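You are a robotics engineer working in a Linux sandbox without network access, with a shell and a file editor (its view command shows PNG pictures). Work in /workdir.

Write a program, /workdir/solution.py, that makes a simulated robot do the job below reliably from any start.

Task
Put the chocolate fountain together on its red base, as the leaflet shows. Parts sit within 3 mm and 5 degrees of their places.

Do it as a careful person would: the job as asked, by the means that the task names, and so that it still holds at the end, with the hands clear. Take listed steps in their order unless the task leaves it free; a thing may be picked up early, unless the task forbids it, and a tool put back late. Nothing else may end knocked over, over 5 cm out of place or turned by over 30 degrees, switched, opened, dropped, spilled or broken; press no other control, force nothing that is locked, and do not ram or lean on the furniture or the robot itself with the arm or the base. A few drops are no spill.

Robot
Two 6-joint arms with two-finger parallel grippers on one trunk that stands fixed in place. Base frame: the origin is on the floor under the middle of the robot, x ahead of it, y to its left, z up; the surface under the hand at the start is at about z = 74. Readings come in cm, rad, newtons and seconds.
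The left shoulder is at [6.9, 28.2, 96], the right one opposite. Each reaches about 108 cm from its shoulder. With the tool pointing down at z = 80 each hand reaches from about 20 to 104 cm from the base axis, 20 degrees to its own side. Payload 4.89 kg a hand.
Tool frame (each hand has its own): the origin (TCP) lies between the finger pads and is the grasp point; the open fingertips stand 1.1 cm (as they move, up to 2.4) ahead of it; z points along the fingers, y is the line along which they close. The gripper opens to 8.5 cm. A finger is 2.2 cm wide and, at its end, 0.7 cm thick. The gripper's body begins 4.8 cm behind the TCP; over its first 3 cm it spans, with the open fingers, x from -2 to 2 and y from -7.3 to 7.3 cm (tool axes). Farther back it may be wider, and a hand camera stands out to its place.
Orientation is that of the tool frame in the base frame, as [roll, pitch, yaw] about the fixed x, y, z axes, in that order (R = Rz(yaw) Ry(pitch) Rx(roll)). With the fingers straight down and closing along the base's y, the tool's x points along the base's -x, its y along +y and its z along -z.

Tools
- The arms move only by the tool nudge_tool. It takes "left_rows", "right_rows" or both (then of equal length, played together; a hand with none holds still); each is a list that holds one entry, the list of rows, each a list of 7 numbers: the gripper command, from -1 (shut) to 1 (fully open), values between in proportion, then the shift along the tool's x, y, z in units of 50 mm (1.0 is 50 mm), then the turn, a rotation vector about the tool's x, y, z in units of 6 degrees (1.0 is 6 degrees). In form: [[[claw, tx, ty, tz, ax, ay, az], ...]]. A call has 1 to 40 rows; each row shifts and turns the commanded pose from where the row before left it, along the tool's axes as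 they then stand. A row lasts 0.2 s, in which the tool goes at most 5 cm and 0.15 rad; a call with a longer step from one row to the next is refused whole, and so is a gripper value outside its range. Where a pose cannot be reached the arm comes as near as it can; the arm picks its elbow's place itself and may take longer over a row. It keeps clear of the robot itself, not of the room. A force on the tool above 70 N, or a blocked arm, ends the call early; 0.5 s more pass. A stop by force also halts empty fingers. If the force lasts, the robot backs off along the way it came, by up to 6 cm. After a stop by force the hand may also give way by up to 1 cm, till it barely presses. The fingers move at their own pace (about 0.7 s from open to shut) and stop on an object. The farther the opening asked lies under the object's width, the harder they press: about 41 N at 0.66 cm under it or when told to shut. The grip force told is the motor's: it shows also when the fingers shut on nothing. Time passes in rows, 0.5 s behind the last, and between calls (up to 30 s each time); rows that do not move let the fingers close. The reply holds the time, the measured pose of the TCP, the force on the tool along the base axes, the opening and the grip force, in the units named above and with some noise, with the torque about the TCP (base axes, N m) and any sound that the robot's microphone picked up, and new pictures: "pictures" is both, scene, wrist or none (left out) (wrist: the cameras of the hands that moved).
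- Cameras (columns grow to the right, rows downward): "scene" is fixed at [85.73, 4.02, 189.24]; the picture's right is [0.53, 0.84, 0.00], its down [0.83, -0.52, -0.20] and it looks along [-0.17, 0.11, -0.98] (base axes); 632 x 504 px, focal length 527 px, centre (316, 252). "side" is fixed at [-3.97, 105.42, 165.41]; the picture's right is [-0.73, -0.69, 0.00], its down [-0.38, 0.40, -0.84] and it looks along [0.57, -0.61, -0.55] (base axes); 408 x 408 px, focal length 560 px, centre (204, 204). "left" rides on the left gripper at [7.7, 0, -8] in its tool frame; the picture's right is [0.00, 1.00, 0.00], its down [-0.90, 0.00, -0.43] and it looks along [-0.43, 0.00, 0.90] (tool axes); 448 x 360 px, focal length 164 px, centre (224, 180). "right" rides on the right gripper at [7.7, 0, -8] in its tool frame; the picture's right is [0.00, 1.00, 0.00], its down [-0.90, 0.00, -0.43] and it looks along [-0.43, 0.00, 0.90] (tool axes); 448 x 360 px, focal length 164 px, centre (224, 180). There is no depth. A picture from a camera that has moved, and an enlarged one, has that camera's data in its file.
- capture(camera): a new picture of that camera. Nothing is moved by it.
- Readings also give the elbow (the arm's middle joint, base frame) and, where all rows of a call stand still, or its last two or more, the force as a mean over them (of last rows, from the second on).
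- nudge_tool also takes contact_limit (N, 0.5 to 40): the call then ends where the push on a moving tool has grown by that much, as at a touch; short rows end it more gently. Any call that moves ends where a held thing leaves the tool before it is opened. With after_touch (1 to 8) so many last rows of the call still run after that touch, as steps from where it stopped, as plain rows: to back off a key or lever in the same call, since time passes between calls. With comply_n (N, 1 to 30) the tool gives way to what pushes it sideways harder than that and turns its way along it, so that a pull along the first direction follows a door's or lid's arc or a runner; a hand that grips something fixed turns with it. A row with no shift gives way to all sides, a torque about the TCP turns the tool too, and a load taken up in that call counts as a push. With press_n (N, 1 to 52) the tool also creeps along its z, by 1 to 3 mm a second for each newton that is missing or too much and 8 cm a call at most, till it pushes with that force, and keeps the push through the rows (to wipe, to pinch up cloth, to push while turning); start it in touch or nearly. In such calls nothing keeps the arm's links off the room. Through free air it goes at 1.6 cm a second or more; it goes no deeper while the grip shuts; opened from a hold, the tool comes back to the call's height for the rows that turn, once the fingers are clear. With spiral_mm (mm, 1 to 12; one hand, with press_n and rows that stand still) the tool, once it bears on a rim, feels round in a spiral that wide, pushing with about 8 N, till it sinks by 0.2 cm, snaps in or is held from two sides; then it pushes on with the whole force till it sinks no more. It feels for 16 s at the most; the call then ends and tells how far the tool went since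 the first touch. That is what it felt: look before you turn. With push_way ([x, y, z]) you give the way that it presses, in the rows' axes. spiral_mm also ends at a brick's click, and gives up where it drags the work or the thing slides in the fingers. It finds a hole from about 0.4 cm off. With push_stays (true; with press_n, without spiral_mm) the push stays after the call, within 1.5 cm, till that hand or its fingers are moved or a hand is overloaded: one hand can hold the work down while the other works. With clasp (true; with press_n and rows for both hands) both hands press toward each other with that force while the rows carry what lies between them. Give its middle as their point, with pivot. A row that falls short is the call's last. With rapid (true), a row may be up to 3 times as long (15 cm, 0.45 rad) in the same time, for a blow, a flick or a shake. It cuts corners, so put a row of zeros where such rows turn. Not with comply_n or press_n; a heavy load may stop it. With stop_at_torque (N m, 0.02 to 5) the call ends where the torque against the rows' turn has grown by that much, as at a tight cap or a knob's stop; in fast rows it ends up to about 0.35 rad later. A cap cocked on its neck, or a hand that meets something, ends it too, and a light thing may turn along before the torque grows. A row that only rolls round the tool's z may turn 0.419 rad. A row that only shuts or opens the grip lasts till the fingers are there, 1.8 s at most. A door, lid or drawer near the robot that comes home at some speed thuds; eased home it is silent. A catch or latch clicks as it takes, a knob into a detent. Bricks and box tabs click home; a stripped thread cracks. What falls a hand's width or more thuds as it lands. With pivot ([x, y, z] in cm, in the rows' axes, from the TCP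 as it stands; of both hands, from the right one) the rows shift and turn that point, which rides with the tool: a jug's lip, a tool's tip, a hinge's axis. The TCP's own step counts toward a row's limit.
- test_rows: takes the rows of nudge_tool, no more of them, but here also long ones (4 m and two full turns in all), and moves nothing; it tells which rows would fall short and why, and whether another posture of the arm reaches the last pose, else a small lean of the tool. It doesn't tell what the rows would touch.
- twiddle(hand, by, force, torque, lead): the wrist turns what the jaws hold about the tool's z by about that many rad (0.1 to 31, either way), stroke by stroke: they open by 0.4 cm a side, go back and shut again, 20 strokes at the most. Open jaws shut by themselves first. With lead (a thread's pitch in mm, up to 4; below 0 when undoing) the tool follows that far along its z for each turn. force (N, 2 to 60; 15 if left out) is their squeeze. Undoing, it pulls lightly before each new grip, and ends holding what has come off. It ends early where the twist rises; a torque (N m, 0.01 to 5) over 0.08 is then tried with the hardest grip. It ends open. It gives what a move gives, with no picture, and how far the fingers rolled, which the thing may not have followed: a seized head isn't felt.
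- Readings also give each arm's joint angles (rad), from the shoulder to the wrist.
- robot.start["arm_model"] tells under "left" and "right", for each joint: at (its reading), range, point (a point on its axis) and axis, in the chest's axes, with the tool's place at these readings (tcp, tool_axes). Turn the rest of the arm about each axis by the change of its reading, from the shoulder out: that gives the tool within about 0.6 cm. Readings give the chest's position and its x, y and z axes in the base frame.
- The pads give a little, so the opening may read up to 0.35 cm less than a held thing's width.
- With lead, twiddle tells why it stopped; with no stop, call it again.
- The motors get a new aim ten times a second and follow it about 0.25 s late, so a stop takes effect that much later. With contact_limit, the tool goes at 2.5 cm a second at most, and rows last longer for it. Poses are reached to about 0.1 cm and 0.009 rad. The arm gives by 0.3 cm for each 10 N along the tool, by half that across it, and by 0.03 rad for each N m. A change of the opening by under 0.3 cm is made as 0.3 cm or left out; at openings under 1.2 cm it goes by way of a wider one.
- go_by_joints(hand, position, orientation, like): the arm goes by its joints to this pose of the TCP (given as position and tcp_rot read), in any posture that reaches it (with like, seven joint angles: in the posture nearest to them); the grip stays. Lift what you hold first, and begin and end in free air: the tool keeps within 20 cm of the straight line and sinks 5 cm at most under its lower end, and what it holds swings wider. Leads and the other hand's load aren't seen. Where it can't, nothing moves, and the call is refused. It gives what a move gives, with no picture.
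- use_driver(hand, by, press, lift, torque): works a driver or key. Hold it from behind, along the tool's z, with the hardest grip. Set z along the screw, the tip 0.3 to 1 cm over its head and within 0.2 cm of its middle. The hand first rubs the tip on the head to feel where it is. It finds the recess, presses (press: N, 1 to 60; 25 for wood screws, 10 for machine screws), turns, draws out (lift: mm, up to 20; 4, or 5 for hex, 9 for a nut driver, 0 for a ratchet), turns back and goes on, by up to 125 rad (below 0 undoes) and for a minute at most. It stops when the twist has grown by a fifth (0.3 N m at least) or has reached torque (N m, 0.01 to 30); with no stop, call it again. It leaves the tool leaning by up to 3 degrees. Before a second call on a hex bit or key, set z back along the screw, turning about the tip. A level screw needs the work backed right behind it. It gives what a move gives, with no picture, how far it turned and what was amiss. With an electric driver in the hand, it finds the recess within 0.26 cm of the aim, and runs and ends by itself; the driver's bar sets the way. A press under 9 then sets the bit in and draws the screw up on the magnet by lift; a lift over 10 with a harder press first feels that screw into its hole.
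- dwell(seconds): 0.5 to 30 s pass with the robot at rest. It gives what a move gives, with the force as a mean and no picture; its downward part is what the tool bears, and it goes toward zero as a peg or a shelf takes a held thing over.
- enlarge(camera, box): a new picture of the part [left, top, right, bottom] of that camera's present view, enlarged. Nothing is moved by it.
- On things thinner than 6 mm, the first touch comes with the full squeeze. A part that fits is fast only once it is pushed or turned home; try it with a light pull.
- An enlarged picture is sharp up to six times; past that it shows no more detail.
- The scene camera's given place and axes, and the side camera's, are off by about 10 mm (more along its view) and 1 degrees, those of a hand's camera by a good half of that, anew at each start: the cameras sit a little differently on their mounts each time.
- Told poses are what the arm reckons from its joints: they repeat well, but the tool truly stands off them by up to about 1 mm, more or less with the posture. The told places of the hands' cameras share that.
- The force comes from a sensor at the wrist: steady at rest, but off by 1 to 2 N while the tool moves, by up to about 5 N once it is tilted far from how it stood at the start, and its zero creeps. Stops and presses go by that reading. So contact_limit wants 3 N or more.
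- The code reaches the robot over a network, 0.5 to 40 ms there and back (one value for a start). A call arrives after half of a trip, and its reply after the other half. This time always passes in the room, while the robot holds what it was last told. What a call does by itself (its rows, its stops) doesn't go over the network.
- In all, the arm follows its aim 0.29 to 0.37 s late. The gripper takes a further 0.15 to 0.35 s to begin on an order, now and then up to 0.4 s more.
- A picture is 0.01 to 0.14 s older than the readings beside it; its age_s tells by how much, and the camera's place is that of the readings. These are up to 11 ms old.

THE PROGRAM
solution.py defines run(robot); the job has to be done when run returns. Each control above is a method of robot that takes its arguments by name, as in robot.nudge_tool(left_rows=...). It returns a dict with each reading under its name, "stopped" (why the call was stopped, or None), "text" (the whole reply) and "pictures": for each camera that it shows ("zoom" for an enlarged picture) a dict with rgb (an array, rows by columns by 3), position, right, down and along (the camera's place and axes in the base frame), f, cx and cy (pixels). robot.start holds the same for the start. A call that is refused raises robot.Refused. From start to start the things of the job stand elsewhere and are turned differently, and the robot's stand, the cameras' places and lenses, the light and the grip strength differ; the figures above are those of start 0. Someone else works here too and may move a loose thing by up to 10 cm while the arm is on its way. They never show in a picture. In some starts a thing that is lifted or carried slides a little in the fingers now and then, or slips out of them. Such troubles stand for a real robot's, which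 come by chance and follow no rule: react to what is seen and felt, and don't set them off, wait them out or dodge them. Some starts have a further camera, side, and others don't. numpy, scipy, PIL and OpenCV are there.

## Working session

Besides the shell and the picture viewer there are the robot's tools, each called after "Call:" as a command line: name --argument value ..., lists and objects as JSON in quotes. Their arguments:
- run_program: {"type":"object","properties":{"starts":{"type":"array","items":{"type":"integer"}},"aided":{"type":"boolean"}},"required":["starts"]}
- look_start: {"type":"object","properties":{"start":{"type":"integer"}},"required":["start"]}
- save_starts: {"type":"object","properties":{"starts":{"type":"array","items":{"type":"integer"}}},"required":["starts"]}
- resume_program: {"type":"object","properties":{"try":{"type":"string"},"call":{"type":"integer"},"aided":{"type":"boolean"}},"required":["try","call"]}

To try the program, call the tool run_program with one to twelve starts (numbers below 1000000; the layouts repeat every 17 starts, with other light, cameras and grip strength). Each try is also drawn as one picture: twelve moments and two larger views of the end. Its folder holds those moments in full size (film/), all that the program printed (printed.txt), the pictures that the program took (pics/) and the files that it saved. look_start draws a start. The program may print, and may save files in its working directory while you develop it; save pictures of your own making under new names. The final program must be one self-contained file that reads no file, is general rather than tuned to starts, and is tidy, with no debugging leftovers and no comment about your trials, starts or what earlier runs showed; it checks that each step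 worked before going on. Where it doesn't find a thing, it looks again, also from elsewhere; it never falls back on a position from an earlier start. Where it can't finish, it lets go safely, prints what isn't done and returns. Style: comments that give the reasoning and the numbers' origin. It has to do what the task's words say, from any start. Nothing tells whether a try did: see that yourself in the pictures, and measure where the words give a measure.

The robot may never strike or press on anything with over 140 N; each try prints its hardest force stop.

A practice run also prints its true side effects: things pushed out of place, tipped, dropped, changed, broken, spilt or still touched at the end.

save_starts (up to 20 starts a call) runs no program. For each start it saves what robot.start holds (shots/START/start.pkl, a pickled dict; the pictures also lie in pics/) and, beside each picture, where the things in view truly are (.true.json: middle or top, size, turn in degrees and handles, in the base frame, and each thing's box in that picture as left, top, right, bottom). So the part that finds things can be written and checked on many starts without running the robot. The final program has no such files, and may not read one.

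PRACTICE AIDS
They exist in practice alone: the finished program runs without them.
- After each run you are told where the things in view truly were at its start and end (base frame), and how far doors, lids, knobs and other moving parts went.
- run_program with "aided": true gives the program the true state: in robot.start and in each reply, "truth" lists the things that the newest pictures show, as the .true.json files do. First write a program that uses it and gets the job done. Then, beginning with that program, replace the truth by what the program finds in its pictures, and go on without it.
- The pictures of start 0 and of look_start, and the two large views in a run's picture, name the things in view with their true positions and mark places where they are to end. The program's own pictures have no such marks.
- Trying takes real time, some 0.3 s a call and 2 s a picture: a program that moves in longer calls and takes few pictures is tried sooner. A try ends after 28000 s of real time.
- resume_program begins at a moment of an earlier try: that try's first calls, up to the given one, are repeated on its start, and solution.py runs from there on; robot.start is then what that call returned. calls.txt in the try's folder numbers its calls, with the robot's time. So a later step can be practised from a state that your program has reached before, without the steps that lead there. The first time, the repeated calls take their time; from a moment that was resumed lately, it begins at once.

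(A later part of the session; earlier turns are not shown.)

```bash
cd /workdir && ls -la . src dev runs && wc -l src/*.py dev/*.py
```

```text
.:
total 44
drwxr-xr-x  8 agent agent 4096 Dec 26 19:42 .
drwxr-xr-x 22 root  root  4096 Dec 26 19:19 ..
drwxr-xr-x  2 agent agent 4096 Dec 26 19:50 dev
drwxr-xr-x  2 agent agent 4096 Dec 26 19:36 pics
drwxr-xr-x  5 agent agent 4096 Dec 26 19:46 runs
drwxr-xr-x 19 agent agent 4096 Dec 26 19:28 shots
-rw-r--r--  1 agent agent 5823 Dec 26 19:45 solution.py
drwxr-xr-x  2 agent agent 4096 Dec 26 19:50 src
drwxr-xr-x  3 agent agent 4096 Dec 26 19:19 start0

dev:
total 64
drwxr-xr-x 2 agent agent 4096 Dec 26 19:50 .
drwxr-xr-x 8 agent agent 4096 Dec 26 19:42 ..
-rw-r--r-- 1 agent agent  780 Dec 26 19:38 cal0.pkl
-rw-r--r-- 1 agent agent 2009 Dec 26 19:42 cal1.pkl
-rw-r--r-- 1 agent agent 2901 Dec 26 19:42 dims.py
-rw-r--r-- 1 agent agent 1352 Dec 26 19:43 dims2.py
-rw-r--r-- 1 agent agent 1755 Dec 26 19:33 ex1.py
-rw-r--r-- 1 agent agent 1541 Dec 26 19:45 ex2.py
-rw-r--r-- 1 agent agent 1819 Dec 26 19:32 kin.py
-rw-r--r-- 1 agent agent 1210 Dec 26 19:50 lib.py
-rw-r--r-- 1 agent agent 3918 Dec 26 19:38 meas.py
-rw-r--r-- 1 agent agent 1162 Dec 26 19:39 meas2.py
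-rw-r--r-- 1 agent agent 2463 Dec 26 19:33 mov.py
-rw-r--r-- 1 agent agent  626 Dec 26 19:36 sheet.py
-rw-r--r-- 1 agent agent 1018 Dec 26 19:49 t_hand.py
-rw-r--r-- 1 agent agent 1426 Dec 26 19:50 t_search.py

runs:
total 20
drwxr-xr-x 5 agent agent 4096 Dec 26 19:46 .
drwxr-xr-x 8 agent agent 4096 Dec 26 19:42 ..
drwxr-xr-x 4 agent agent 4096 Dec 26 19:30 002_start11
drwxr-xr-x 4 agent agent 4096 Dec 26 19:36 003_start0
drwxr-xr-x 4 agent agent 4096 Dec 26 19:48 004_start0

src:
total 56
drwxr-xr-x 2 agent agent  4096 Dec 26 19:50 .
drwxr-xr-x 8 agent agent  4096 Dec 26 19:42 ..
-rw-r--r-- 1 agent agent  2200 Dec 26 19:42 00_head.py
-rw-r--r-- 1 agent agent 10571 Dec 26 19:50 10_shapes.py
-rw-r--r-- 1 agent agent  9681 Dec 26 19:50 20_picture.py
-rw-r--r-- 1 agent agent  9154 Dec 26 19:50 25_search.py
-rw-r--r-- 1 agent agent  6271 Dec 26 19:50 30_arm.py
   77 src/00_head.py
  205 src/10_shapes.py
  186 src/20_picture.py
  165 src/25_search.py
  124 src/30_arm.py
   44 dev/dims.py
   22 dev/dims2.py
   34 dev/ex1.py
   35 dev/ex2.py
   41 dev/kin.py
   20 dev/lib.py
   73 dev/meas.py
   22 dev/meas2.py
   46 dev/mov.py
   12 dev/sheet.py
   21 dev/t_hand.py
   22 dev/t_search.py
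 1149 total
```

```bash
cd /workdir && cat src/00_head.py src/10_shapes.py
```

```text
"""Put the chocolate fountain together: basin, auger, column, three tiers, crown.

Every part is a turned body, so one kind of model serves all of them: its outline, fitted to the
edges in enlarged pictures.  The fixed camera finds the parts, a hand's camera measures each one
before it is gripped, again in the fingers, and once more on its seat.  Lengths are in cm.
"""
import cv2
import numpy as np
from scipy.spatial.transform import Rotation

UP = np.array([0.0, 0.0, 1.0])
TABLE = 74.0            # given with the task
BOARD = TABLE + 1.0     # the blue board is 1 cm thick


def unit(v):
    return v / (np.linalg.norm(v, axis=-1, keepdims=True) + 1e-12)


def turn(vector):
    return Rotation.from_rotvec(vector).as_matrix()


def turn_vector(matrix):
    return Rotation.from_matrix(matrix).as_rotvec()


def angle(a, b):
    return float(np.arctan2(np.linalg.norm(np.cross(a, b)), a @ b))


def swing(a, b):
    """The smallest rotation that takes direction a to direction b."""
    axis = np.cross(a, b)
    if np.linalg.norm(axis) < 1e-9:
        axis = np.cross(a, [0.3, 0.5, 0.8])
    return turn(unit(axis) * angle(a, b))


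def heading(azimuth):
    return np.stack([np.cos(azimuth), np.sin(azimuth), np.zeros_like(azimuth)], -1)


class Pose:
    """A position p with axes R (as columns)."""

    def __init__(self, p, R=None):
        self.p = np.array(p, float)
        self.R = np.eye(3) if R is None else np.array(R, float)

    def __matmul__(self, other):
        return Pose(self.p + self.R @ other.p, self.R @ other.R)

    @property
    def z(self):
        return self.R[:, 2]

    def inverse(self):
        return Pose(-self.R.T @ self.p, self.R.T)

    def out(self, points):
        return np.asarray(points) @ self.R.T + self.p

    def into(self, points):
        return (np.asarray(points) - self.p) @ self.R

    def shifted(self, by):
        return Pose(self.p + by, self.R)

    def turned(self, rotation, about):
        return Pose(about + rotation @ (self.p - about), rotation @ self.R)

    def toward(self, other, share):
        return Pose(self.p + share * (other.p - self.p),
                    turn(share * turn_vector(other.R @ self.R.T)) @ self.R)


# ---------------------------------------------------------------------------------------------
# The things
# ---------------------------------------------------------------------------------------------

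class Turned:
    """A turned body.  outline: its cut as (radius, height), counter-clockwise."""

    has_spin = False

    def __init__(self, outline):
        self.outline = np.array(outline, float)
        self.rough = self       # the shape that a search goes by
        self.views = {}         # edges already worked out for the search
        self.ends = np.roll(self.outline, -1, 0)
        along = unit(self.ends - self.outline)
        self.normals = np.c_[along[:, 1], -along[:, 0]]
        self.radius, self.height = self.outline.max(0)
        self.middle = np.array([0.0, 0.0, self.height / 2])
        self._distance = None

    def hull(self, count=12):
        """Points on the outside, enough to frame the body or to find its lowest point."""
        corners = cv2.convexHull(self.rough.outline.astype(np.float32))[:, 0]
        around = heading(np.arange(count) * 2 * np.pi / count)
        return np.vstack([r * around + z * UP for r, z in corners])

    def edges(self, eye, step):
        """Points, about step apart, and their tangents, on the edges seen from eye."""
        far, side = np.hypot(eye[0], eye[1]), np.arctan2(eye[1], eye[0])
        points, tangents, outward = [], [], []
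        for i, ((r, z), (r1, z1), n) in enumerate(zip(self.outline, self.ends, self.normals)):
            before = self.normals[i - 1]
            if r > 0.05:
                # A corner of the cut shows as a circle if it is sharp (over 25 degrees) or
                # where only one of its two faces looks at the camera.
                count = max(12, int(2 * np.pi * r / step))
                radial = heading(side + (np.arange(count) + 0.5) * 2 * np.pi / count)
                view = np.c_[radial @ eye - r, np.full(count, eye[2] - z)]
                faces = (view @ n > 0).astype(int) + (view @ before > 0)
                radial = radial[(faces == 1) | ((faces == 2) & (n @ before < 0.9))]
                mean = unit(n + before)
                points.append(r * radial + z * UP)
                tangents.append(np.cross(UP, radial))
                outward.append(mean[0] * radial + mean[1] * UP)
            if n[0] > 0.3 and far > 1e-6:
                # An outer wall shows two lines where the sight grazes it.
                cosine = (r - n[1] * (eye[2] - z) / n[0]) / far
                count = int(np.hypot(r1 - r, z1 - z) / step + 0.5)
                if abs(cosine) < 1 and count:
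                    share = (np.arange(count)[:, None] + 0.5) / count
                    for sign in (-1, 1):
                        radial = heading(side + sign * np.arccos(cosine))
                        run = (r1 - r) * radial + (z1 - z) * UP
                        points.append(r * radial + z * UP + share * run)
                        tangents.append(np.tile(unit(run), (count, 1)))
                        outward.append(np.tile(n[0] * radial + n[1] * UP, (count, 1)))
        points, tangents = np.vstack(points), np.vstack(tangents)
        seen = ~self.hides(points + 0.03 * np.vstack(outward), eye)
        return points[seen], tangents[seen]

    def hides(self, points, eye):
        """Which of the points lie behind this body, seen from eye?"""
        ray = eye - points
        z, dz = points[:, 2:], ray[:, 2:]
        nr, nz = self.normals.T
        nr = np.where(np.abs(nr) < 1e-3, 1e-3, nr)      # a flat face as a very blunt cone
        # Each face is a cone nr * r = e - nz * z, which the ray meets at a quadratic's roots.
        g, dg = nr * self.outline[:, 0] + nz * (self.outline[:, 1] - z), -nz * dz
        a = nr ** 2 * (ray[:, :2] ** 2).sum(1)[:, None] - dg ** 2
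        b = nr ** 2 * (ray[:, :2] * points[:, :2]).sum(1)[:, None] - g * dg
        c = nr ** 2 * (points[:, :2] ** 2).sum(1)[:, None] - g ** 2
        root = b * b - a * c
        run = self.ends - self.outline
        hidden = np.zeros(len(points), bool)
        for sign in (-1, 1):
            t = (-b + sign * np.sqrt(np.maximum(root, 0))) / np.where(a == 0, 1e-12, a)
            r = np.hypot(points[:, :1] + t * ray[:, :1], points[:, 1:2] + t * ray[:, 1:2])
            dr, dh = r - self.outline[:, 0], z + t * dz - self.outline[:, 1]
            share = (dr * run[:, 0] + dh * run[:, 1]) / (run ** 2).sum(1)
            hidden |= ((root > 0) & (t > 0) & (t < 1) & (share >= 0) & (share <= 1)
                       & (np.abs(dr * nr + dh * nz) < 0.01)).any(1)
        return hidden

    def distance(self, points):
        """Distance of points from the body, below zero inside; from a 0.5 mm map of the cut."""
        cell, rim = 0.05, 15.0
        if self._distance is None:
            size = int((self.height + 2 * rim) / cell), int((self.radius + rim) / cell)
            solid = np.zeros(size, np.uint8)
            cv2.fillPoly(solid, [np.round((self.rough.outline + [0, rim]) / cell).astype(np.int32)], 1)
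            self._distance = cell * (cv2.distanceTransform(1 - solid, cv2.DIST_L2, 5)
                                     - cv2.distanceTransform(solid, cv2.DIST_L2, 5))
        rows, columns = self._distance.shape
        row = np.clip((points[..., 2] + rim) / cell + 0.5, 0, rows - 1).astype(int)
        column = np.minimum(np.hypot(points[..., 0], points[..., 1]) / cell + 0.5, columns - 1)
        return self._distance[row, column.astype(int)]


class Auger(Turned):
    """Hub, shaft and cap, with a right-handed flight of 8 turns, 1.35 apart and 0.22 thick."""

    has_spin = True

    def __init__(self):
        hub = [(0.5, 0), (0.92, 0), (0.92, 2.2)]
        cap = [(0.7, 13.3), (0.7, 15.2), (0.4, 15.6), (0, 15.6), (0, 2.3), (0.5, 2.3)]
        super().__init__(hub + [(0.7, 2.4), (0.42, 2.4), (0.42, 13.3)] + cap)
        self.rough = Turned(hub + [(1.03, 2.7), (1.03, 13.0)] + cap)
        self.radius = 1.05

    def edges(self, eye, step):
        points, tangents = super().edges(eye, step)
        bare = (points[:, 2] < 2.25) | (points[:, 2] > 13.6)        # the flight hides the rest
        around = np.arange(1.0, 16 * np.pi - 1.0, 1.5 * step / self.radius)
        radial = heading(around)
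        rim = self.radius * radial + (2.7 + 1.35 * around[:, None] / (2 * np.pi)) * UP
        run = unit(self.radius * np.cross(UP, radial) + 1.35 / (2 * np.pi) * UP)
        near = radial @ unit(eye * [1, 1, 0]) > 0.1
        return (np.vstack([points[bare], rim[near], rim[near] - 0.22 * UP]),
                np.vstack([tangents[bare], run[near], run[near]]))

    def hides(self, points, eye):
        return self.rough.hides(points, eye)


class Leaflet:
    """A card folded like a roof, its ridge along y."""

    half_width, half_depth, height = 21.0, 9.65, 26.5
    slope = unit(np.array([height, half_depth]))

    def distance(self, points):
        across, up = np.abs(points[..., 0]), points[..., 2]
        outside = np.maximum((across - self.half_depth) * self.slope[0] + up * self.slope[1],
                             up - self.height)
        return np.maximum(outside, np.abs(points[..., 1]) - self.half_width)

    def hides(self, points, eye):
        way = points[:, None] + np.arange(0, 45, 1.5)[:, None] * unit(eye - points)[:, None]
        return (self.distance(way) < 0).any(1)

    def face(self, across, up):
        """Points of the front face: across from -1 to 1, up from 0 to 1."""
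        across, up = np.broadcast_arrays(across, up)
        return np.c_[(up.ravel() - 1) * self.half_depth, across.ravel() * self.half_width,
                     up.ravel() * self.height]


def tier(bore, neck, dome):
    """A dome (its outside, from the rim inward) 0.3 thick, under a neck 1.6 high."""
    foot = dome[-1][1] + 0.35
    under = [(r - 0.15, z - 0.25) for r, z in dome[:0:-1]] + [(dome[0][0] - 0.25, 0)]
    return Turned([(bore, foot - 0.28)] + under + dome
                  + [(neck, foot), (neck, foot + 1.6), (bore, foot + 1.6)])


class Thing:
    """What is known of one thing.

    grips: the (radius, from, to) of the walls that fingers can hold.
    rests: the ways it can lie on a flat top, as (lean of its axis, height of its middle).
    """

    def __init__(self, name, shape, grips=(), rests=()):
        self.name, self.shape, self.grips = name, shape, grips
        self.rests = [(0.0, shape.height / 2), *rests]
        self.pose = None        # None: not found
        self.seated = False

    @property
    def middle(self):
        return self.pose.out(self.shape.middle)


# The outlines were measured, to about 0.3 mm, by fitting circles to pictures from several sides.
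def make_things():
    base = Turned([(0, 0), (7.52, 0), (7.58, 1.5), (7.38, 3.5), (6.96, 5.3), (6.6, 6.17),
                   (6.02, 6.85), (1.18, 6.85), (1.18, 8.58), (0.98, 8.8), (0.39, 8.8),
                   (0.39, 10.8), (0.24, 11.0), (0, 11.0)])
    basin = Turned([(1.24, 0), (6.55, 0), (9.43, 2.47), (8.97, 2.74), (6.44, 0.3), (1.6, 0.3),
                    (1.6, 3.1), (1.24, 3.1)])
    column = Turned([(1.7, 0), (2.45, 0), (2.45, 6.2), (2.11, 6.2), (2.11, 10.38), (1.81, 10.38),
                     (1.81, 14.28), (1.51, 14.28), (1.51, 17.6), (1.17, 17.6), (1.17, 3.6),
                     (1.7, 3.0)])
    crown = Turned([(1.6, 0), (1.95, 0), (1.95, 1.35), (2.7, 2.5), (2.7, 3.5), (2.39, 3.5),
                    (2.39, 2.5), (1.65, 1.5), (1.17, 1.5), (1.17, 1.1), (1.6, 1.1)])
    large = tier(2.19, 2.6, [(6.8, 0), (6.1, 1.17), (5.55, 1.68), (4.0, 2.55)])
    medium = tier(1.89, 2.3, [(5.4, 0), (4.92, 0.93), (4.42, 1.51), (3.3, 2.15)])
    small = tier(1.59, 2.0, [(4.1, 0), (3.75, 0.83), (3.4, 1.33), (2.8, 1.75)])
    stand = Turned([(0, 0), (2.2, 0), (2.2, 0.42), (2.05, 0.6), (0.4, 0.6), (0.4, 2.6), (0, 2.6)])
    things = [
        Thing("base", base), Thing("stand", stand), Thing("leaflet", Leaflet()),
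        Thing("basin", basin, [(1.6, 0.9, 3.1)]),
        Thing("auger", Auger(), [(0.7, 13.4, 15.6), (1.05, 9.5, 12.5), (1.05, 6.0, 9.0)],
              [(np.pi / 2, 1.05)]),
        Thing("column", column, [(1.51, 14.28, 17.6), (1.81, 10.38, 14.28), (2.11, 6.2, 10.38),
                                 (2.45, 2.0, 6.2)], [(1.64, 2.25)]),
        Thing("large tier", large, [(2.6, 2.9, 4.5)]),
        Thing("medium tier", medium, [(2.3, 2.5, 4.1)]),
        Thing("small tier", small, [(2.0, 2.1, 3.7)]),
        Thing("crown", crown, [(2.7, 1.5, 3.5)], [(1.28, 2.37), (np.pi, 1.75)]),
    ]
    return {thing.name: thing for thing in things}
```

```bash
cd /workdir && cat src/20_picture.py src/25_search.py src/30_arm.py
```

```text
# ---------------------------------------------------------------------------------------------
# Pictures, and fitting the things to them
# ---------------------------------------------------------------------------------------------

class Camera:
    """mount: where the camera truly sits, in the frame that the robot tells for it."""

    def __init__(self, name):
        self.name = name
        self.mount = Pose([0, 0, 0])


class Picture:
    def __init__(self, data, camera, covers=()):
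        """covers: the (shape, pose) of what may hide a thing in this picture."""
        self.camera, self.covers = camera, list(covers)
        self.rgb = np.asarray(data["rgb"])
        axes = np.c_[data["right"], data["down"], data["along"]]
        self.told = Pose(data["position"], turn(turn_vector(axes)))
        self.f = data["f"]
        self.centre = np.array([data["cx"], data["cy"]]) - 0.5     # pixel middles are whole
        self.size = np.array(self.rgb.shape[1::-1])
        self._tensor, self._fields = None, {}

    @property
    def pose(self):
        return self.told @ self.camera.mount

    def project(self, points):
        local = self.pose.into(points)
        return self.centre + self.f * local[..., :2] / np.maximum(local[..., 2:], 0.1)

    def ray(self, pixels):
        flat = (np.asarray(pixels, float) - self.centre) / self.f
        return np.concatenate([flat, np.ones_like(flat[..., :1])], -1) @ self.pose.R.T

    def shows(self, pixels, rim=3):
        return ((pixels > rim) & (pixels < self.size - 1 - rim)).all(-1)

    def scale(self, point):
        """Pixels for each cm at that point."""
        return self.f / max(self.pose.into(point)[2], 3.0)

    @property
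    def tensor(self):
        """The colour gradient's square (xx, xy, yy), in units of the picture's own grain."""
        if self._tensor is None:
            # The root lifts the edges in dark regions; the blur takes out the pixel grain.
            image = cv2.GaussianBlur(np.sqrt(self.rgb.astype(np.float32) + 8) * 16, (0, 0), 0.8)
            gx, gy = cv2.Sobel(image, -1, 1, 0) / 8, cv2.Sobel(image, -1, 0, 1) / 8
            tensor = np.dstack([(gx * gx).sum(2), (gx * gy).sum(2), (gy * gy).sum(2)])
            grain = np.percentile((tensor[..., 0] + tensor[..., 2])[::3, ::3], 40)
            self._tensor = tensor / np.float32(np.clip(grain, 0.7, 4.0))
        return self._tensor

    def field(self, blur):
        """Direction of the edges (doubled angle), 0 to 1 long; blur widens their reach."""
        blur = max(1, round(2 * blur)) / 2
        if blur not in self._fields:
            xx, xy, yy = cv2.split(cv2.GaussianBlur(self.tensor, (0, 0), blur))
            field = (xx - yy + 2j * xy) / (xx + yy + 12)
            field[[0, -1]] = field[:, [0, -1]] = 0
            self._fields[blur] = field.astype(np.complex64)
        return self._fields[blur]

    def edges(self, shape, pose, spacing=5.0, others=()):
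        """The shape's edge points that this picture can show, with pixels and normals."""
        eye = self.pose.p
        points, tangents = shape.edges(pose.into(eye), spacing / self.scale(pose.out(shape.middle)))
        points, tangents = pose.out(points), tangents @ pose.R.T
        keep = self.shows(self.project(points)) & (points[:, 2] > TABLE - 0.5)
        points, tangents = points[keep], tangents[keep]
        for cover, place in [*self.covers, *others]:
            if cover is not shape and len(points):
                keep = ~cover.hides(place.into(points + 0.05 * unit(eye - points)), place.into(eye))
                points, tangents = points[keep], tangents[keep]
        pixels = self.project(points)
        run = unit(self.project(points + 0.01 * tangents) - pixels)
        return points, pixels, np.c_[run[:, 1], -run[:, 0]]

    def nearest_edges(self, pixels, normals, reach):
        """For each pixel, the way along its normal to the likeliest edge, and a weight."""
        steps = np.arange(-reach - 1, reach + 1.01, 0.5)
        where = (pixels[:, None] + steps[:, None] * normals[:, None]).astype(np.float32)
        beside = (1.2 * normals[:, None, ::-1] * [1, -1]).astype(np.float32)
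        xx, xy, yy = np.moveaxis(sum(cv2.remap(self.tensor, where + k * beside, None,
                                               cv2.INTER_LINEAR) for k in (-1, 0, 1)) / 3, 2, 0)
        nx, ny = normals[:, :1], normals[:, 1:]
        across = np.maximum(xx * nx * nx + 2 * xy * nx * ny + yy * ny * ny, 0)
        # An edge counts if it stands out from the grain and runs the way the model's does.
        worth = (across / (xx + yy + 1e-6)) ** 4 * across / (across + 8)
        level = np.sqrt(across)
        before, here, after = level[:, :-4], level[:, 2:-2], level[:, 4:]
        peak = (here >= level[:, 1:-3]) & (here > level[:, 3:-1]) & (2 * here > before + after)
        merit = peak * worth[:, 2:-2] * here ** 0.25 * np.exp(-(steps[2:-2] / reach) ** 2)
        best = np.arange(len(pixels)), merit.argmax(1)
        bend = np.maximum(2 * here[best] - before[best] - after[best], 1e-6)
        way = steps[2:-2][best[1]] + np.clip(0.5 * (after[best] - before[best]) / bend, -0.5, 0.5)
        return way, peak[best] * worth[:, 2:-2][best]

    def support(self, shape, pose, others=()):
        """Share of the shape's visible edges that the picture bears out (0 if next to none show)."""
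        _, pixels, normals = self.edges(shape, pose, others=others)
        if len(pixels) < 15:
            return 0.0
        way, worth = self.nearest_edges(pixels, normals, 2)
        return float(np.mean((worth > 0.3) & (np.abs(way) < 1.25)))

    def agreement(self, shape, pose):
        """Like support, but it tells a near miss from a wide one."""
        _, pixels, normals = self.edges(shape, pose)
        u, v = (pixels + 0.5).astype(int).T
        return (self.field(2)[v, u] * (normals[:, 0] - 1j * normals[:, 1]) ** 2).real.sum()


class Guess:
    """A thing's pose while it is fitted, tied to where it was expected.

    spread: how far it may be from there: sideways and in height (cm), and in lean (rad).
    """

    def __init__(self, shape, pose, spread, expected=None):
        self.shape, self.pose, self.expected = shape, pose, expected or pose
        self.spread = np.array([spread[0], spread[0], spread[1]] + [spread[2]] * 3)

    def prior(self):
        """Rows and right-hand sides of the tie, for a step (shift, turn about the middle)."""
        middle, axis = self.shape.middle, self.pose.z
        rows = np.diag(1 / self.spread)
        lean = turn_vector(swing(axis, self.expected.z))
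        if self.shape.has_spin:
            rows[3:, 3:] = rows[3:, 3:] @ (np.eye(3) - 0.999 * np.outer(axis, axis))
        return rows, np.r_[self.expected.out(middle) - self.pose.out(middle), lean] / self.spread

    def step(self, by):
        self.pose = self.pose.turned(turn(by[3:]), self.pose.out(self.shape.middle)).shifted(by[:3])


def fit(pairs, cameras=(), reaches=(6, 4, 3, 2, 2), others=()):
    """Move the guesses, and the mounts of these cameras, till the edges meet.

    pairs: (picture, guess).  others: the (shape, pose) of further things that may hide them.
    Gauss-Newton, with the edges sought anew and nearer (reaches, in pixels) in each round.
    """
    guesses = list(dict.fromkeys(guess for _, guess in pairs))
    slot = {item: slice(6 * i, 6 * i + 6) for i, item in enumerate(guesses + list(cameras))}
    size = 6 * len(slot)
    for reach in reaches:
        blocks, ways, worths = [np.zeros((0, size))], [[]], [[]]
        for picture, guess in pairs:
            points, pixels, normals = picture.edges(guess.shape, guess.pose, others=others)
            if len(points) < 6:
                continue
            way, worth = picture.nearest_edges(pixels, normals, reach)
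            eye = picture.pose
            local = eye.into(points)
            pull = np.c_[normals, -(normals * local[:, :2]).sum(1) / local[:, 2]]
            pull *= picture.f / local[:, 2:]                    # pixels for each cm
            outer = pull @ eye.R.T
            block = np.zeros((len(points), size))
            lever = points - guess.pose.out(guess.shape.middle)
            block[:, slot[guess]] = np.c_[outer, np.cross(lever, outer)]
            if picture.camera in slot:
                block[:, slot[picture.camera]] = -np.c_[pull, np.cross(local, pull)]
            blocks.append(block), ways.append(way), worths.append(worth)
        rows, way, worth = np.vstack(blocks), np.concatenate(ways), np.concatenate(worths)
        normal, target = np.zeros((size, size)), np.zeros(size)
        for guess in guesses:
            tie, off = guess.prior()
            normal[slot[guess], slot[guess]], target[slot[guess]] = tie.T @ tie, tie.T @ off
        for camera in cameras:
            firmness = 1 / np.array([1, 1, 1.5, 0.02, 0.02, 0.02]) ** 2    # the stated errors
            normal[slot[camera], slot[camera]] = np.diag(firmness)
            target[slot[camera]] = -firmness * np.r_[camera.mount.p, turn_vector(camera.mount.R)]
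        step = np.zeros(size)
        for width in (reach, reach / 2, reach / 3, reach / 3):
            # Wrong matches fade out.  Neighbouring points err alike, hence the low weight.
            weight = 0.3 * worth / (1 + ((way - rows @ step) / width) ** 2) ** 2
            step = np.linalg.solve(normal + rows.T @ (weight[:, None] * rows),
                                   target + rows.T @ (weight * way))
        for guess in guesses:
            guess.step(step[slot[guess]])
        for camera in cameras:
            camera.mount = camera.mount @ Pose(step[slot[camera]][:3], turn(step[slot[camera]][3:]))


def view_of(shape, elevation, far, count=72):
    """Edge points and tangents as seen from so many 5-degree steps off the axis, x to the eye."""
    far = 2 ** (round(2 * np.log2(far)) / 2)
    if (elevation, far) not in shape.views:
        off = np.radians(5 * elevation + 2.5)
        points, tangents = shape.edges(shape.middle + far * np.array([np.sin(off), 0, np.cos(off)]), 0.3)
        some = np.linspace(0, len(points) - 1, count).astype(int)
        shape.views[elevation, far] = (np.float32(points[some] - shape.middle),
                                       np.float32(tangents[some]))
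    return shape.views[elevation, far]


def match(picture, shape, middles, axes, blur):
    """For many poses at once: how well the picture's edges run along the shape's (at most 1)."""
    field, eye = picture.field(blur), picture.pose
    to_eye = eye.p - middles
    elevations = np.arccos(np.clip((unit(to_eye) * axes).sum(1), -0.9999, 0.9999)) // np.radians(5)
    beside = unit(np.cross(axes, to_eye))
    frames = np.float32(np.stack([np.cross(beside, axes), beside, axes], 1) @ eye.R)
    places = np.float32(eye.into(middles))
    far = np.median(np.linalg.norm(to_eye, axis=1))
    scores = np.zeros(len(middles))
    for elevation in np.unique(elevations):
        points, tangents = view_of(shape.rough, elevation, far)
        chosen = np.flatnonzero(elevations == elevation)
        for some in np.array_split(chosen, len(chosen) // 2000 + 1):
            local, run = points @ frames[some] + places[some, None], tangents @ frames[some]
            depth = np.maximum(local[..., 2], 1.0)
            x, y = local[..., 0] / depth, local[..., 1] / depth
            way = ((run[..., 0] - x * run[..., 2]) + 1j * (y * run[..., 2] - run[..., 1])) ** 2
            u = np.clip(x * picture.f + (picture.centre[0] + 0.5), 0, picture.size[0] - 1)
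            v = np.clip(y * picture.f + (picture.centre[1] + 0.5), 0, picture.size[1] - 1)
            scores[some] = -((field[v.astype(int), u.astype(int)] * way).real
                             / (np.abs(way) + 1e-9)).mean(1)
    return scores


def climb(picture, shape, middles, axes, spread, rounds=5, tries=24):
    """Improve each pose by ever smaller random steps.  spread: the first steps' size, as in Guess."""
    random = np.random.default_rng(0)
    scale = picture.scale(middles.mean(0))
    every = np.arange(len(middles))
    for size in 0.65 ** np.arange(rounds):
        steps = size * random.normal(size=(len(middles), tries, 6))
        steps[:, 0] = 0
        new_middles = middles[:, None] + steps[..., :3] * [spread[0], spread[0], spread[1]]
        new_axes = unit(axes[:, None] + steps[..., 3:] * spread[2])
        scores = match(picture, shape, new_middles.reshape(-1, 3), new_axes.reshape(-1, 3),
                       min(0.5 * size * spread[0] * scale, 5)).reshape(-1, tries)
        best = every, scores.argmax(1)
        middles, axes = new_middles[best], new_axes[best]
    return middles, axes, scores[best]


def best_apart(middles, scores, count, apart):
    """Indices of the highest scores whose places lie apart."""
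    order, chosen = np.argsort(-scores)[:4000], []
    while len(order) and len(chosen) < count:
        chosen.append(order[0])
        order = order[np.linalg.norm(middles[order] - middles[order[0]], axis=1) > apart]
    return chosen


def posed(shape, middle, axis, like=None):
    """The pose with this middle and axis, spun about the axis as little as may be from like."""
    like = np.eye(3) if like is None else like.R
    axes = swing(like[:, 2], axis) @ like
    return Pose(middle - axes @ shape.middle, axes)


def sweep(picture, thing, places, floor, count=4):
    """The likeliest poses, best first, of a thing that rests at one of these (x, y) places."""
    shape, found = thing.shape, []
    scale = picture.scale(np.r_[places.mean(0), BOARD])
    for lean, height in thing.rests:
        # A lying thing may point any way; it is long enough to be met on every third place.
        lying = 0.1 < lean < 3.0
        ways = np.radians(np.arange(0, 360, 7.5 if shape.height > 8 else 30)) if lying else np.zeros(1)
        some = places[::3] if lying else places
        middles = np.tile(np.c_[some, floor(some) + height], (len(ways), 1))
        axes = np.repeat(np.sin(lean) * heading(ways) + np.cos(lean) * UP, len(some), 0)
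        seen = picture.shows(picture.project(middles))
        if not seen.any():
            continue
        middles, axes = middles[seen], axes[seen]
        scores = match(picture, shape, middles, axes, min(0.3 * scale, 4))
        best = best_apart(middles, scores, 60, 0.8)
        # A short part may lean by 20 degrees on the board's edge.
        found.append(climb(picture, shape, middles[best], axes[best],
                           (0.4, 0.15, 0.15 if shape.height < 8 else 0.04)))
    if not found:
        return []
    middles, axes, scores = (np.concatenate(column) for column in zip(*found))
    return [(scores[i], posed(shape, middles[i], axes[i]))
            for i in best_apart(middles, scores, count, 2.5)]


def pin_down(picture, shape, expected, spread, others=()):
    """Find a shape near where it is expected.  Returns its pose and the picture's support of it."""
    random = np.random.default_rng(0)
    middle = expected.out(shape.middle)
    scale = picture.scale(middle)
    steps = random.normal(size=(int(np.clip(3000 * spread[0], 500, 6000)), 6))
    middles = middle + steps[:, :3] * [spread[0], spread[0], 0.6 * spread[1]]
    axes = unit(expected.z + steps[:, 3:] * 0.6 * spread[2])
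    reach = np.clip(0.2 * spread[0], 0.1, 0.25)
    scores = match(picture, shape, middles, axes, min(0.6 * reach * scale, 6))
    best = best_apart(middles, scores, 24, reach)
    middles, axes, scores = climb(picture, shape, middles[best], axes[best],
                                  (reach, 0.4 * spread[1], 0.4 * spread[2]), 6)
    starts = [posed(shape, middles[i], axes[i], expected) for i in best_apart(middles, scores, 2, 0.2)]
    results = []
    for pose in starts + [expected]:
        if shape.has_spin:
            spun = [pose @ Pose([0, 0, 0], turn(spin * UP)) for spin in np.arange(16) * np.pi / 8]
            pose = max(spun, key=lambda p: picture.agreement(shape, p))
        guess = Guess(shape, pose, spread, expected)
        fit([(picture, guess)], others=others)
        results.append((picture.support(shape, guess.pose, others), guess.pose))
    support, pose = max(results, key=lambda result: result[0])
    return pose, support


def find_board(picture):
    """The outline (x, y) of the blue board: the largest blue patch at its height."""
    rgb = cv2.GaussianBlur(picture.rgb, (0, 0), 1.0).astype(int)
    blue = (rgb[..., 2] > 1.35 * rgb[..., 0] + 10) & (rgb[..., 0] < 135)    # the arms' caps are paler
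    count, labels, stats, _ = cv2.connectedComponentsWithStats(blue.astype(np.uint8))
    if count < 2:
        return None
    rays = picture.ray(np.argwhere(labels == 1 + stats[1:, cv2.CC_STAT_AREA].argmax())[:, ::-1])
    points = picture.pose.p + rays * (BOARD - picture.pose.p[2]) / rays[:, 2:]
    middle, size, way = cv2.minAreaRect(np.float32(points[:, :2]))
    return Pose([*middle, TABLE], turn(np.radians(way) * UP)), np.array(size) / 2


def find_leaflet(picture, shape):
    """The pose at which pale paper fills the leaflet's face and does not go on beyond it."""
    rgb = cv2.GaussianBlur(picture.rgb, (0, 0), 1.0).astype(np.float32) + 1
    blue_to_red = rgb[..., 2] / rgb[..., 0]         # wood is under 0.65, the board over 1.3
    paper = np.uint8((blue_to_red > 0.68) & (blue_to_red < 1.15) & (rgb[..., 1] > 115))
    paper = cv2.morphologyEx(paper, cv2.MORPH_CLOSE, np.ones((5, 5), np.uint8))
    paper = cv2.GaussianBlur(2 * np.float32(paper) - 1, (0, 0), 1.5)
    paper[[0, -1]] = paper[:, [0, -1]] = 0
    line, ends = np.linspace(0, 1, 9), np.array([[-1.0], [1.0]])
    inside = np.vstack([shape.face(1.9 * line - 0.95, np.array([[0.03], [0.35], [0.65], [0.97]])),
                        shape.face(0.96 * ends, line)])
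    beyond = np.vstack([shape.face(2 * line - 1, np.array([[-0.04], [1.04]])),
                        shape.face(1.05 * ends, line)])
    points, weights = np.vstack([inside, beyond]), np.r_[np.ones(len(inside)), -np.ones(len(beyond))]
    random = np.random.default_rng(0)
    poses = random.uniform([60, -70, -0.8], [125, 80, 0.8], (20000, 3))
    for size in 0.6 ** np.arange(6):
        x, y, way = poses.T[..., None]
        pixels = picture.project(np.stack([x + np.cos(way) * points[:, 0] - np.sin(way) * points[:, 1],
                                           y + np.sin(way) * points[:, 0] + np.cos(way) * points[:, 1],
                                           TABLE + points[:, 2] + 0 * x], -1))
        u, v = np.moveaxis(np.clip(pixels + 0.5, 0, picture.size - 1).astype(int), -1, 0)
        scores = paper[v, u] @ weights / len(points)
        best = poses[np.argsort(-scores)[:20]]
        poses = np.repeat(best, 100, 0) + size * random.normal(size=(2000, 3)) * [2.0, 2.0, 0.08]
    x, y, way = best.mean(0)
    return Pose([x, y, TABLE], turn(way * UP)), scores.max()


# ---------------------------------------------------------------------------------------------
# The arms' geometry
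# ---------------------------------------------------------------------------------------------

OPEN = 8.5
# Link lengths, read off robot.start["arm_model"].
UPPER_ARM, FOREARM, SIDESTEP, WRIST, HAND = 42.5, 39.2, 13.4, 10.0, 24.2
CAMERA_AT = np.array([7.7, 0.0, -8.0])


def fingertip(opening):
    """How far the tips stand ahead of the TCP: 1.1 open, 2.4 shut, on a 5.7 cm link's arc."""
    return np.sqrt(5.715 ** 2 - (opening / 2 - 0.59) ** 2) - 3.29


def hand_balls(opening):
    """Balls that fill the gripper and its camera: (x, y, z, radius, room to keep), tool frame."""
    tip, half = fingertip(opening), opening / 2
    balls = []
    for side in (-1, 1):
        for x in (-0.75, 0.0, 0.75):        # pads: 2.2 wide, 0.7 thick
            balls += [(x, side * (half + 0.35), tip - back, 0.38, 0.05)
                      for back in (0.35, 1.0, 1.7, 2.4, 3.1)]
        for x in (-0.5, 0.5):               # the fingers' backs and their links to the body
            balls += [(x, side * (half + 0.8), tip - 1.9, 0.6, 0.1),
                      (x, side * (half + 1.0), tip - 3.1, 0.7, 0.1)]
        for x in (-0.9, 0.9):
            for share in (0.0, 0.33, 0.67, 1.0):
                z = (1 - share) * (tip - 4.6) - share * 7.6
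                balls += [(x, side * ((1 - share) * (half + 0.8) + share * 1.6), z, 1.0, 0.3),
                          (x, side * ((1 - share) * (half + 2.1) + share * (half / 2 + 3.9)),
                           z - 0.9 * share, 1.0, 0.3)]
    balls += [(x, y, -5.9, 1.1, 0.3) for x in (-1.0, 1.0) for y in (-1.4, 0.0, 1.4)]    # palm
    balls += [(0, 0, -8.2, 3.0, 0.5), (0, 0, -10.6, 3.9, 0.5), (0, 0, -13.2, 3.9, 0.6),
              (0, 0, -16.5, 4.0, 0.8), (0, 0, -20.0, 4.1, 1.0)]
    balls += [(-4.2, y, z, 1.6, 0.4) for y in (-1.0, 1.0) for z in (-8.2, -10.4)]   # box at its back
    balls += [(4.7, 0, -11.0, 1.1, 0.4), (6.2, 0, -10.3, 1.1, 0.4), (8.3, 0, -9.1, 2.1, 0.4)]  # camera
    return np.array(balls)


class Balls:
    """Part of the robot, as something that hides things in a picture."""

    def __init__(self, centres, radii):
        self.centres, self.radii = centres, radii

    def hides(self, points, eye):
        to_ball = self.centres - eye
        far = np.linalg.norm(to_ball, axis=1)
        along = unit(points - eye) @ to_ball.T
        # A little more than their size closes the gaps between the balls.
        hit = (far ** 2 - along ** 2 < (self.radii + 0.15) ** 2) & (far > self.radii + 2.0)
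        return (hit & (along > 0) & (along < np.linalg.norm(points - eye, axis=1)[:, None])).any(1)


class Arm:
    """Kinematics in the posture that the arms start in: elbow up, wrist not flipped.

    Joints: turn, shoulder, elbow, and the wrist's pitch, side swing and roll.
    """

    def __init__(self, name, start):
        model = start["arm_model"][name]
        self.name, self.side = name, 1 if name == "left" else -1
        self.shoulder = np.array(start["chest position"]) + model["point"][0]
        self.limits = np.delete(model["range"], 2, 0) + [0.12, -0.12]
        self.limits[2, 0] = 0.3                     # not stretched out straight
        self.limits[4] = 0.33, np.pi - 0.33         # nor near the wrist's singular places

    def joints(self, tool):
        """The joint angles for this pose of the tool, or None."""
        reach = tool.p - HAND * tool.z - self.shoulder
        if np.hypot(reach[0], reach[1]) < SIDESTEP + 10:
            return None
        azimuth = (np.arctan2(reach[1], reach[0])
                   + self.side * np.arcsin(SIDESTEP / np.hypot(reach[0], reach[1])))
        ahead, left = heading(azimuth), heading(azimuth + np.pi / 2)
        pitch = np.arctan2(-tool.z @ ahead, -tool.z[2])
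        link = ahead * np.cos(pitch) - UP * np.sin(pitch)
        out, up = (reach - WRIST * link) @ ahead, (reach - WRIST * link)[2]
        cosine = (out ** 2 + up ** 2 - UPPER_ARM ** 2 - FOREARM ** 2) / (2 * UPPER_ARM * FOREARM)
        if abs(cosine) > 1:
            return None
        elbow = np.arccos(cosine)
        lift = np.arctan2(out, up) - np.arctan2(FOREARM * np.sin(elbow), UPPER_ARM + FOREARM * cosine)
        x = tool.R[:, 0]
        q = np.array([-self.side * azimuth, lift, elbow, lift + elbow - pitch,
                      np.arccos(np.clip(-self.side * tool.z @ left, -1, 1)),
                      np.arctan2(self.side * x @ np.cross(tool.z, link), -x @ link)])
        return q if ((q > self.limits[:, 0]) & (q < self.limits[:, 1])).all() else None

    def frames(self, q):
        """For rows of joint angles: the tool's places and axes, and balls that fill the links."""
        q = np.atleast_2d(q).T[..., None]
        ahead, left = heading(-self.side * q[0, :, 0]), heading(np.pi / 2 - self.side * q[0, :, 0])
        inward = -self.side * left

        def lean(by):
            return ahead * np.sin(by) + UP * np.cos(by)

        elbow = self.shoulder + UPPER_ARM * lean(q[1])
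        forearm_end = elbow + FOREARM * lean(q[1] + q[2])
        link = lean(q[1] + q[2] - q[3] + np.pi / 2)
        wrist = forearm_end + SIDESTEP * inward
        centre = wrist + WRIST * link
        z = lean(q[1] + q[2] - q[3] + np.pi) * np.sin(q[4]) + inward * np.cos(q[4])
        x = self.side * np.cross(z, link) * np.sin(q[5]) - link * np.cos(q[5])
        balls = [elbow + share * (forearm_end - elbow) for share in np.arange(0, 1.01, 0.125)]
        balls += [forearm_end + by * inward for by in (-2.0, 4.5, 9.0, SIDESTEP)]
        balls += [wrist - 2 * link, wrist + 5 * link, centre, centre - 2 * z]
        return centre + HAND * z, np.stack([x, np.cross(z, x), z], -1), np.stack(balls, 1)

    def tool(self, q):
        places, axes, _ = self.frames(q)
        return Pose(places[0], axes[0])

    def balls(self, q, hand):
        """Centres (for each row of q), radii and room to keep, of the links and the hand's balls."""
        places, axes, links = self.frames(q)
        centres = np.concatenate([places[:, None] + hand[:, :3] @ axes.transpose(0, 2, 1), links], 1)
        count = links.shape[1]
        return centres, np.r_[hand[:, 3], [4.6] * count], np.r_[hand[:, 4], [1.2] * count]
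```

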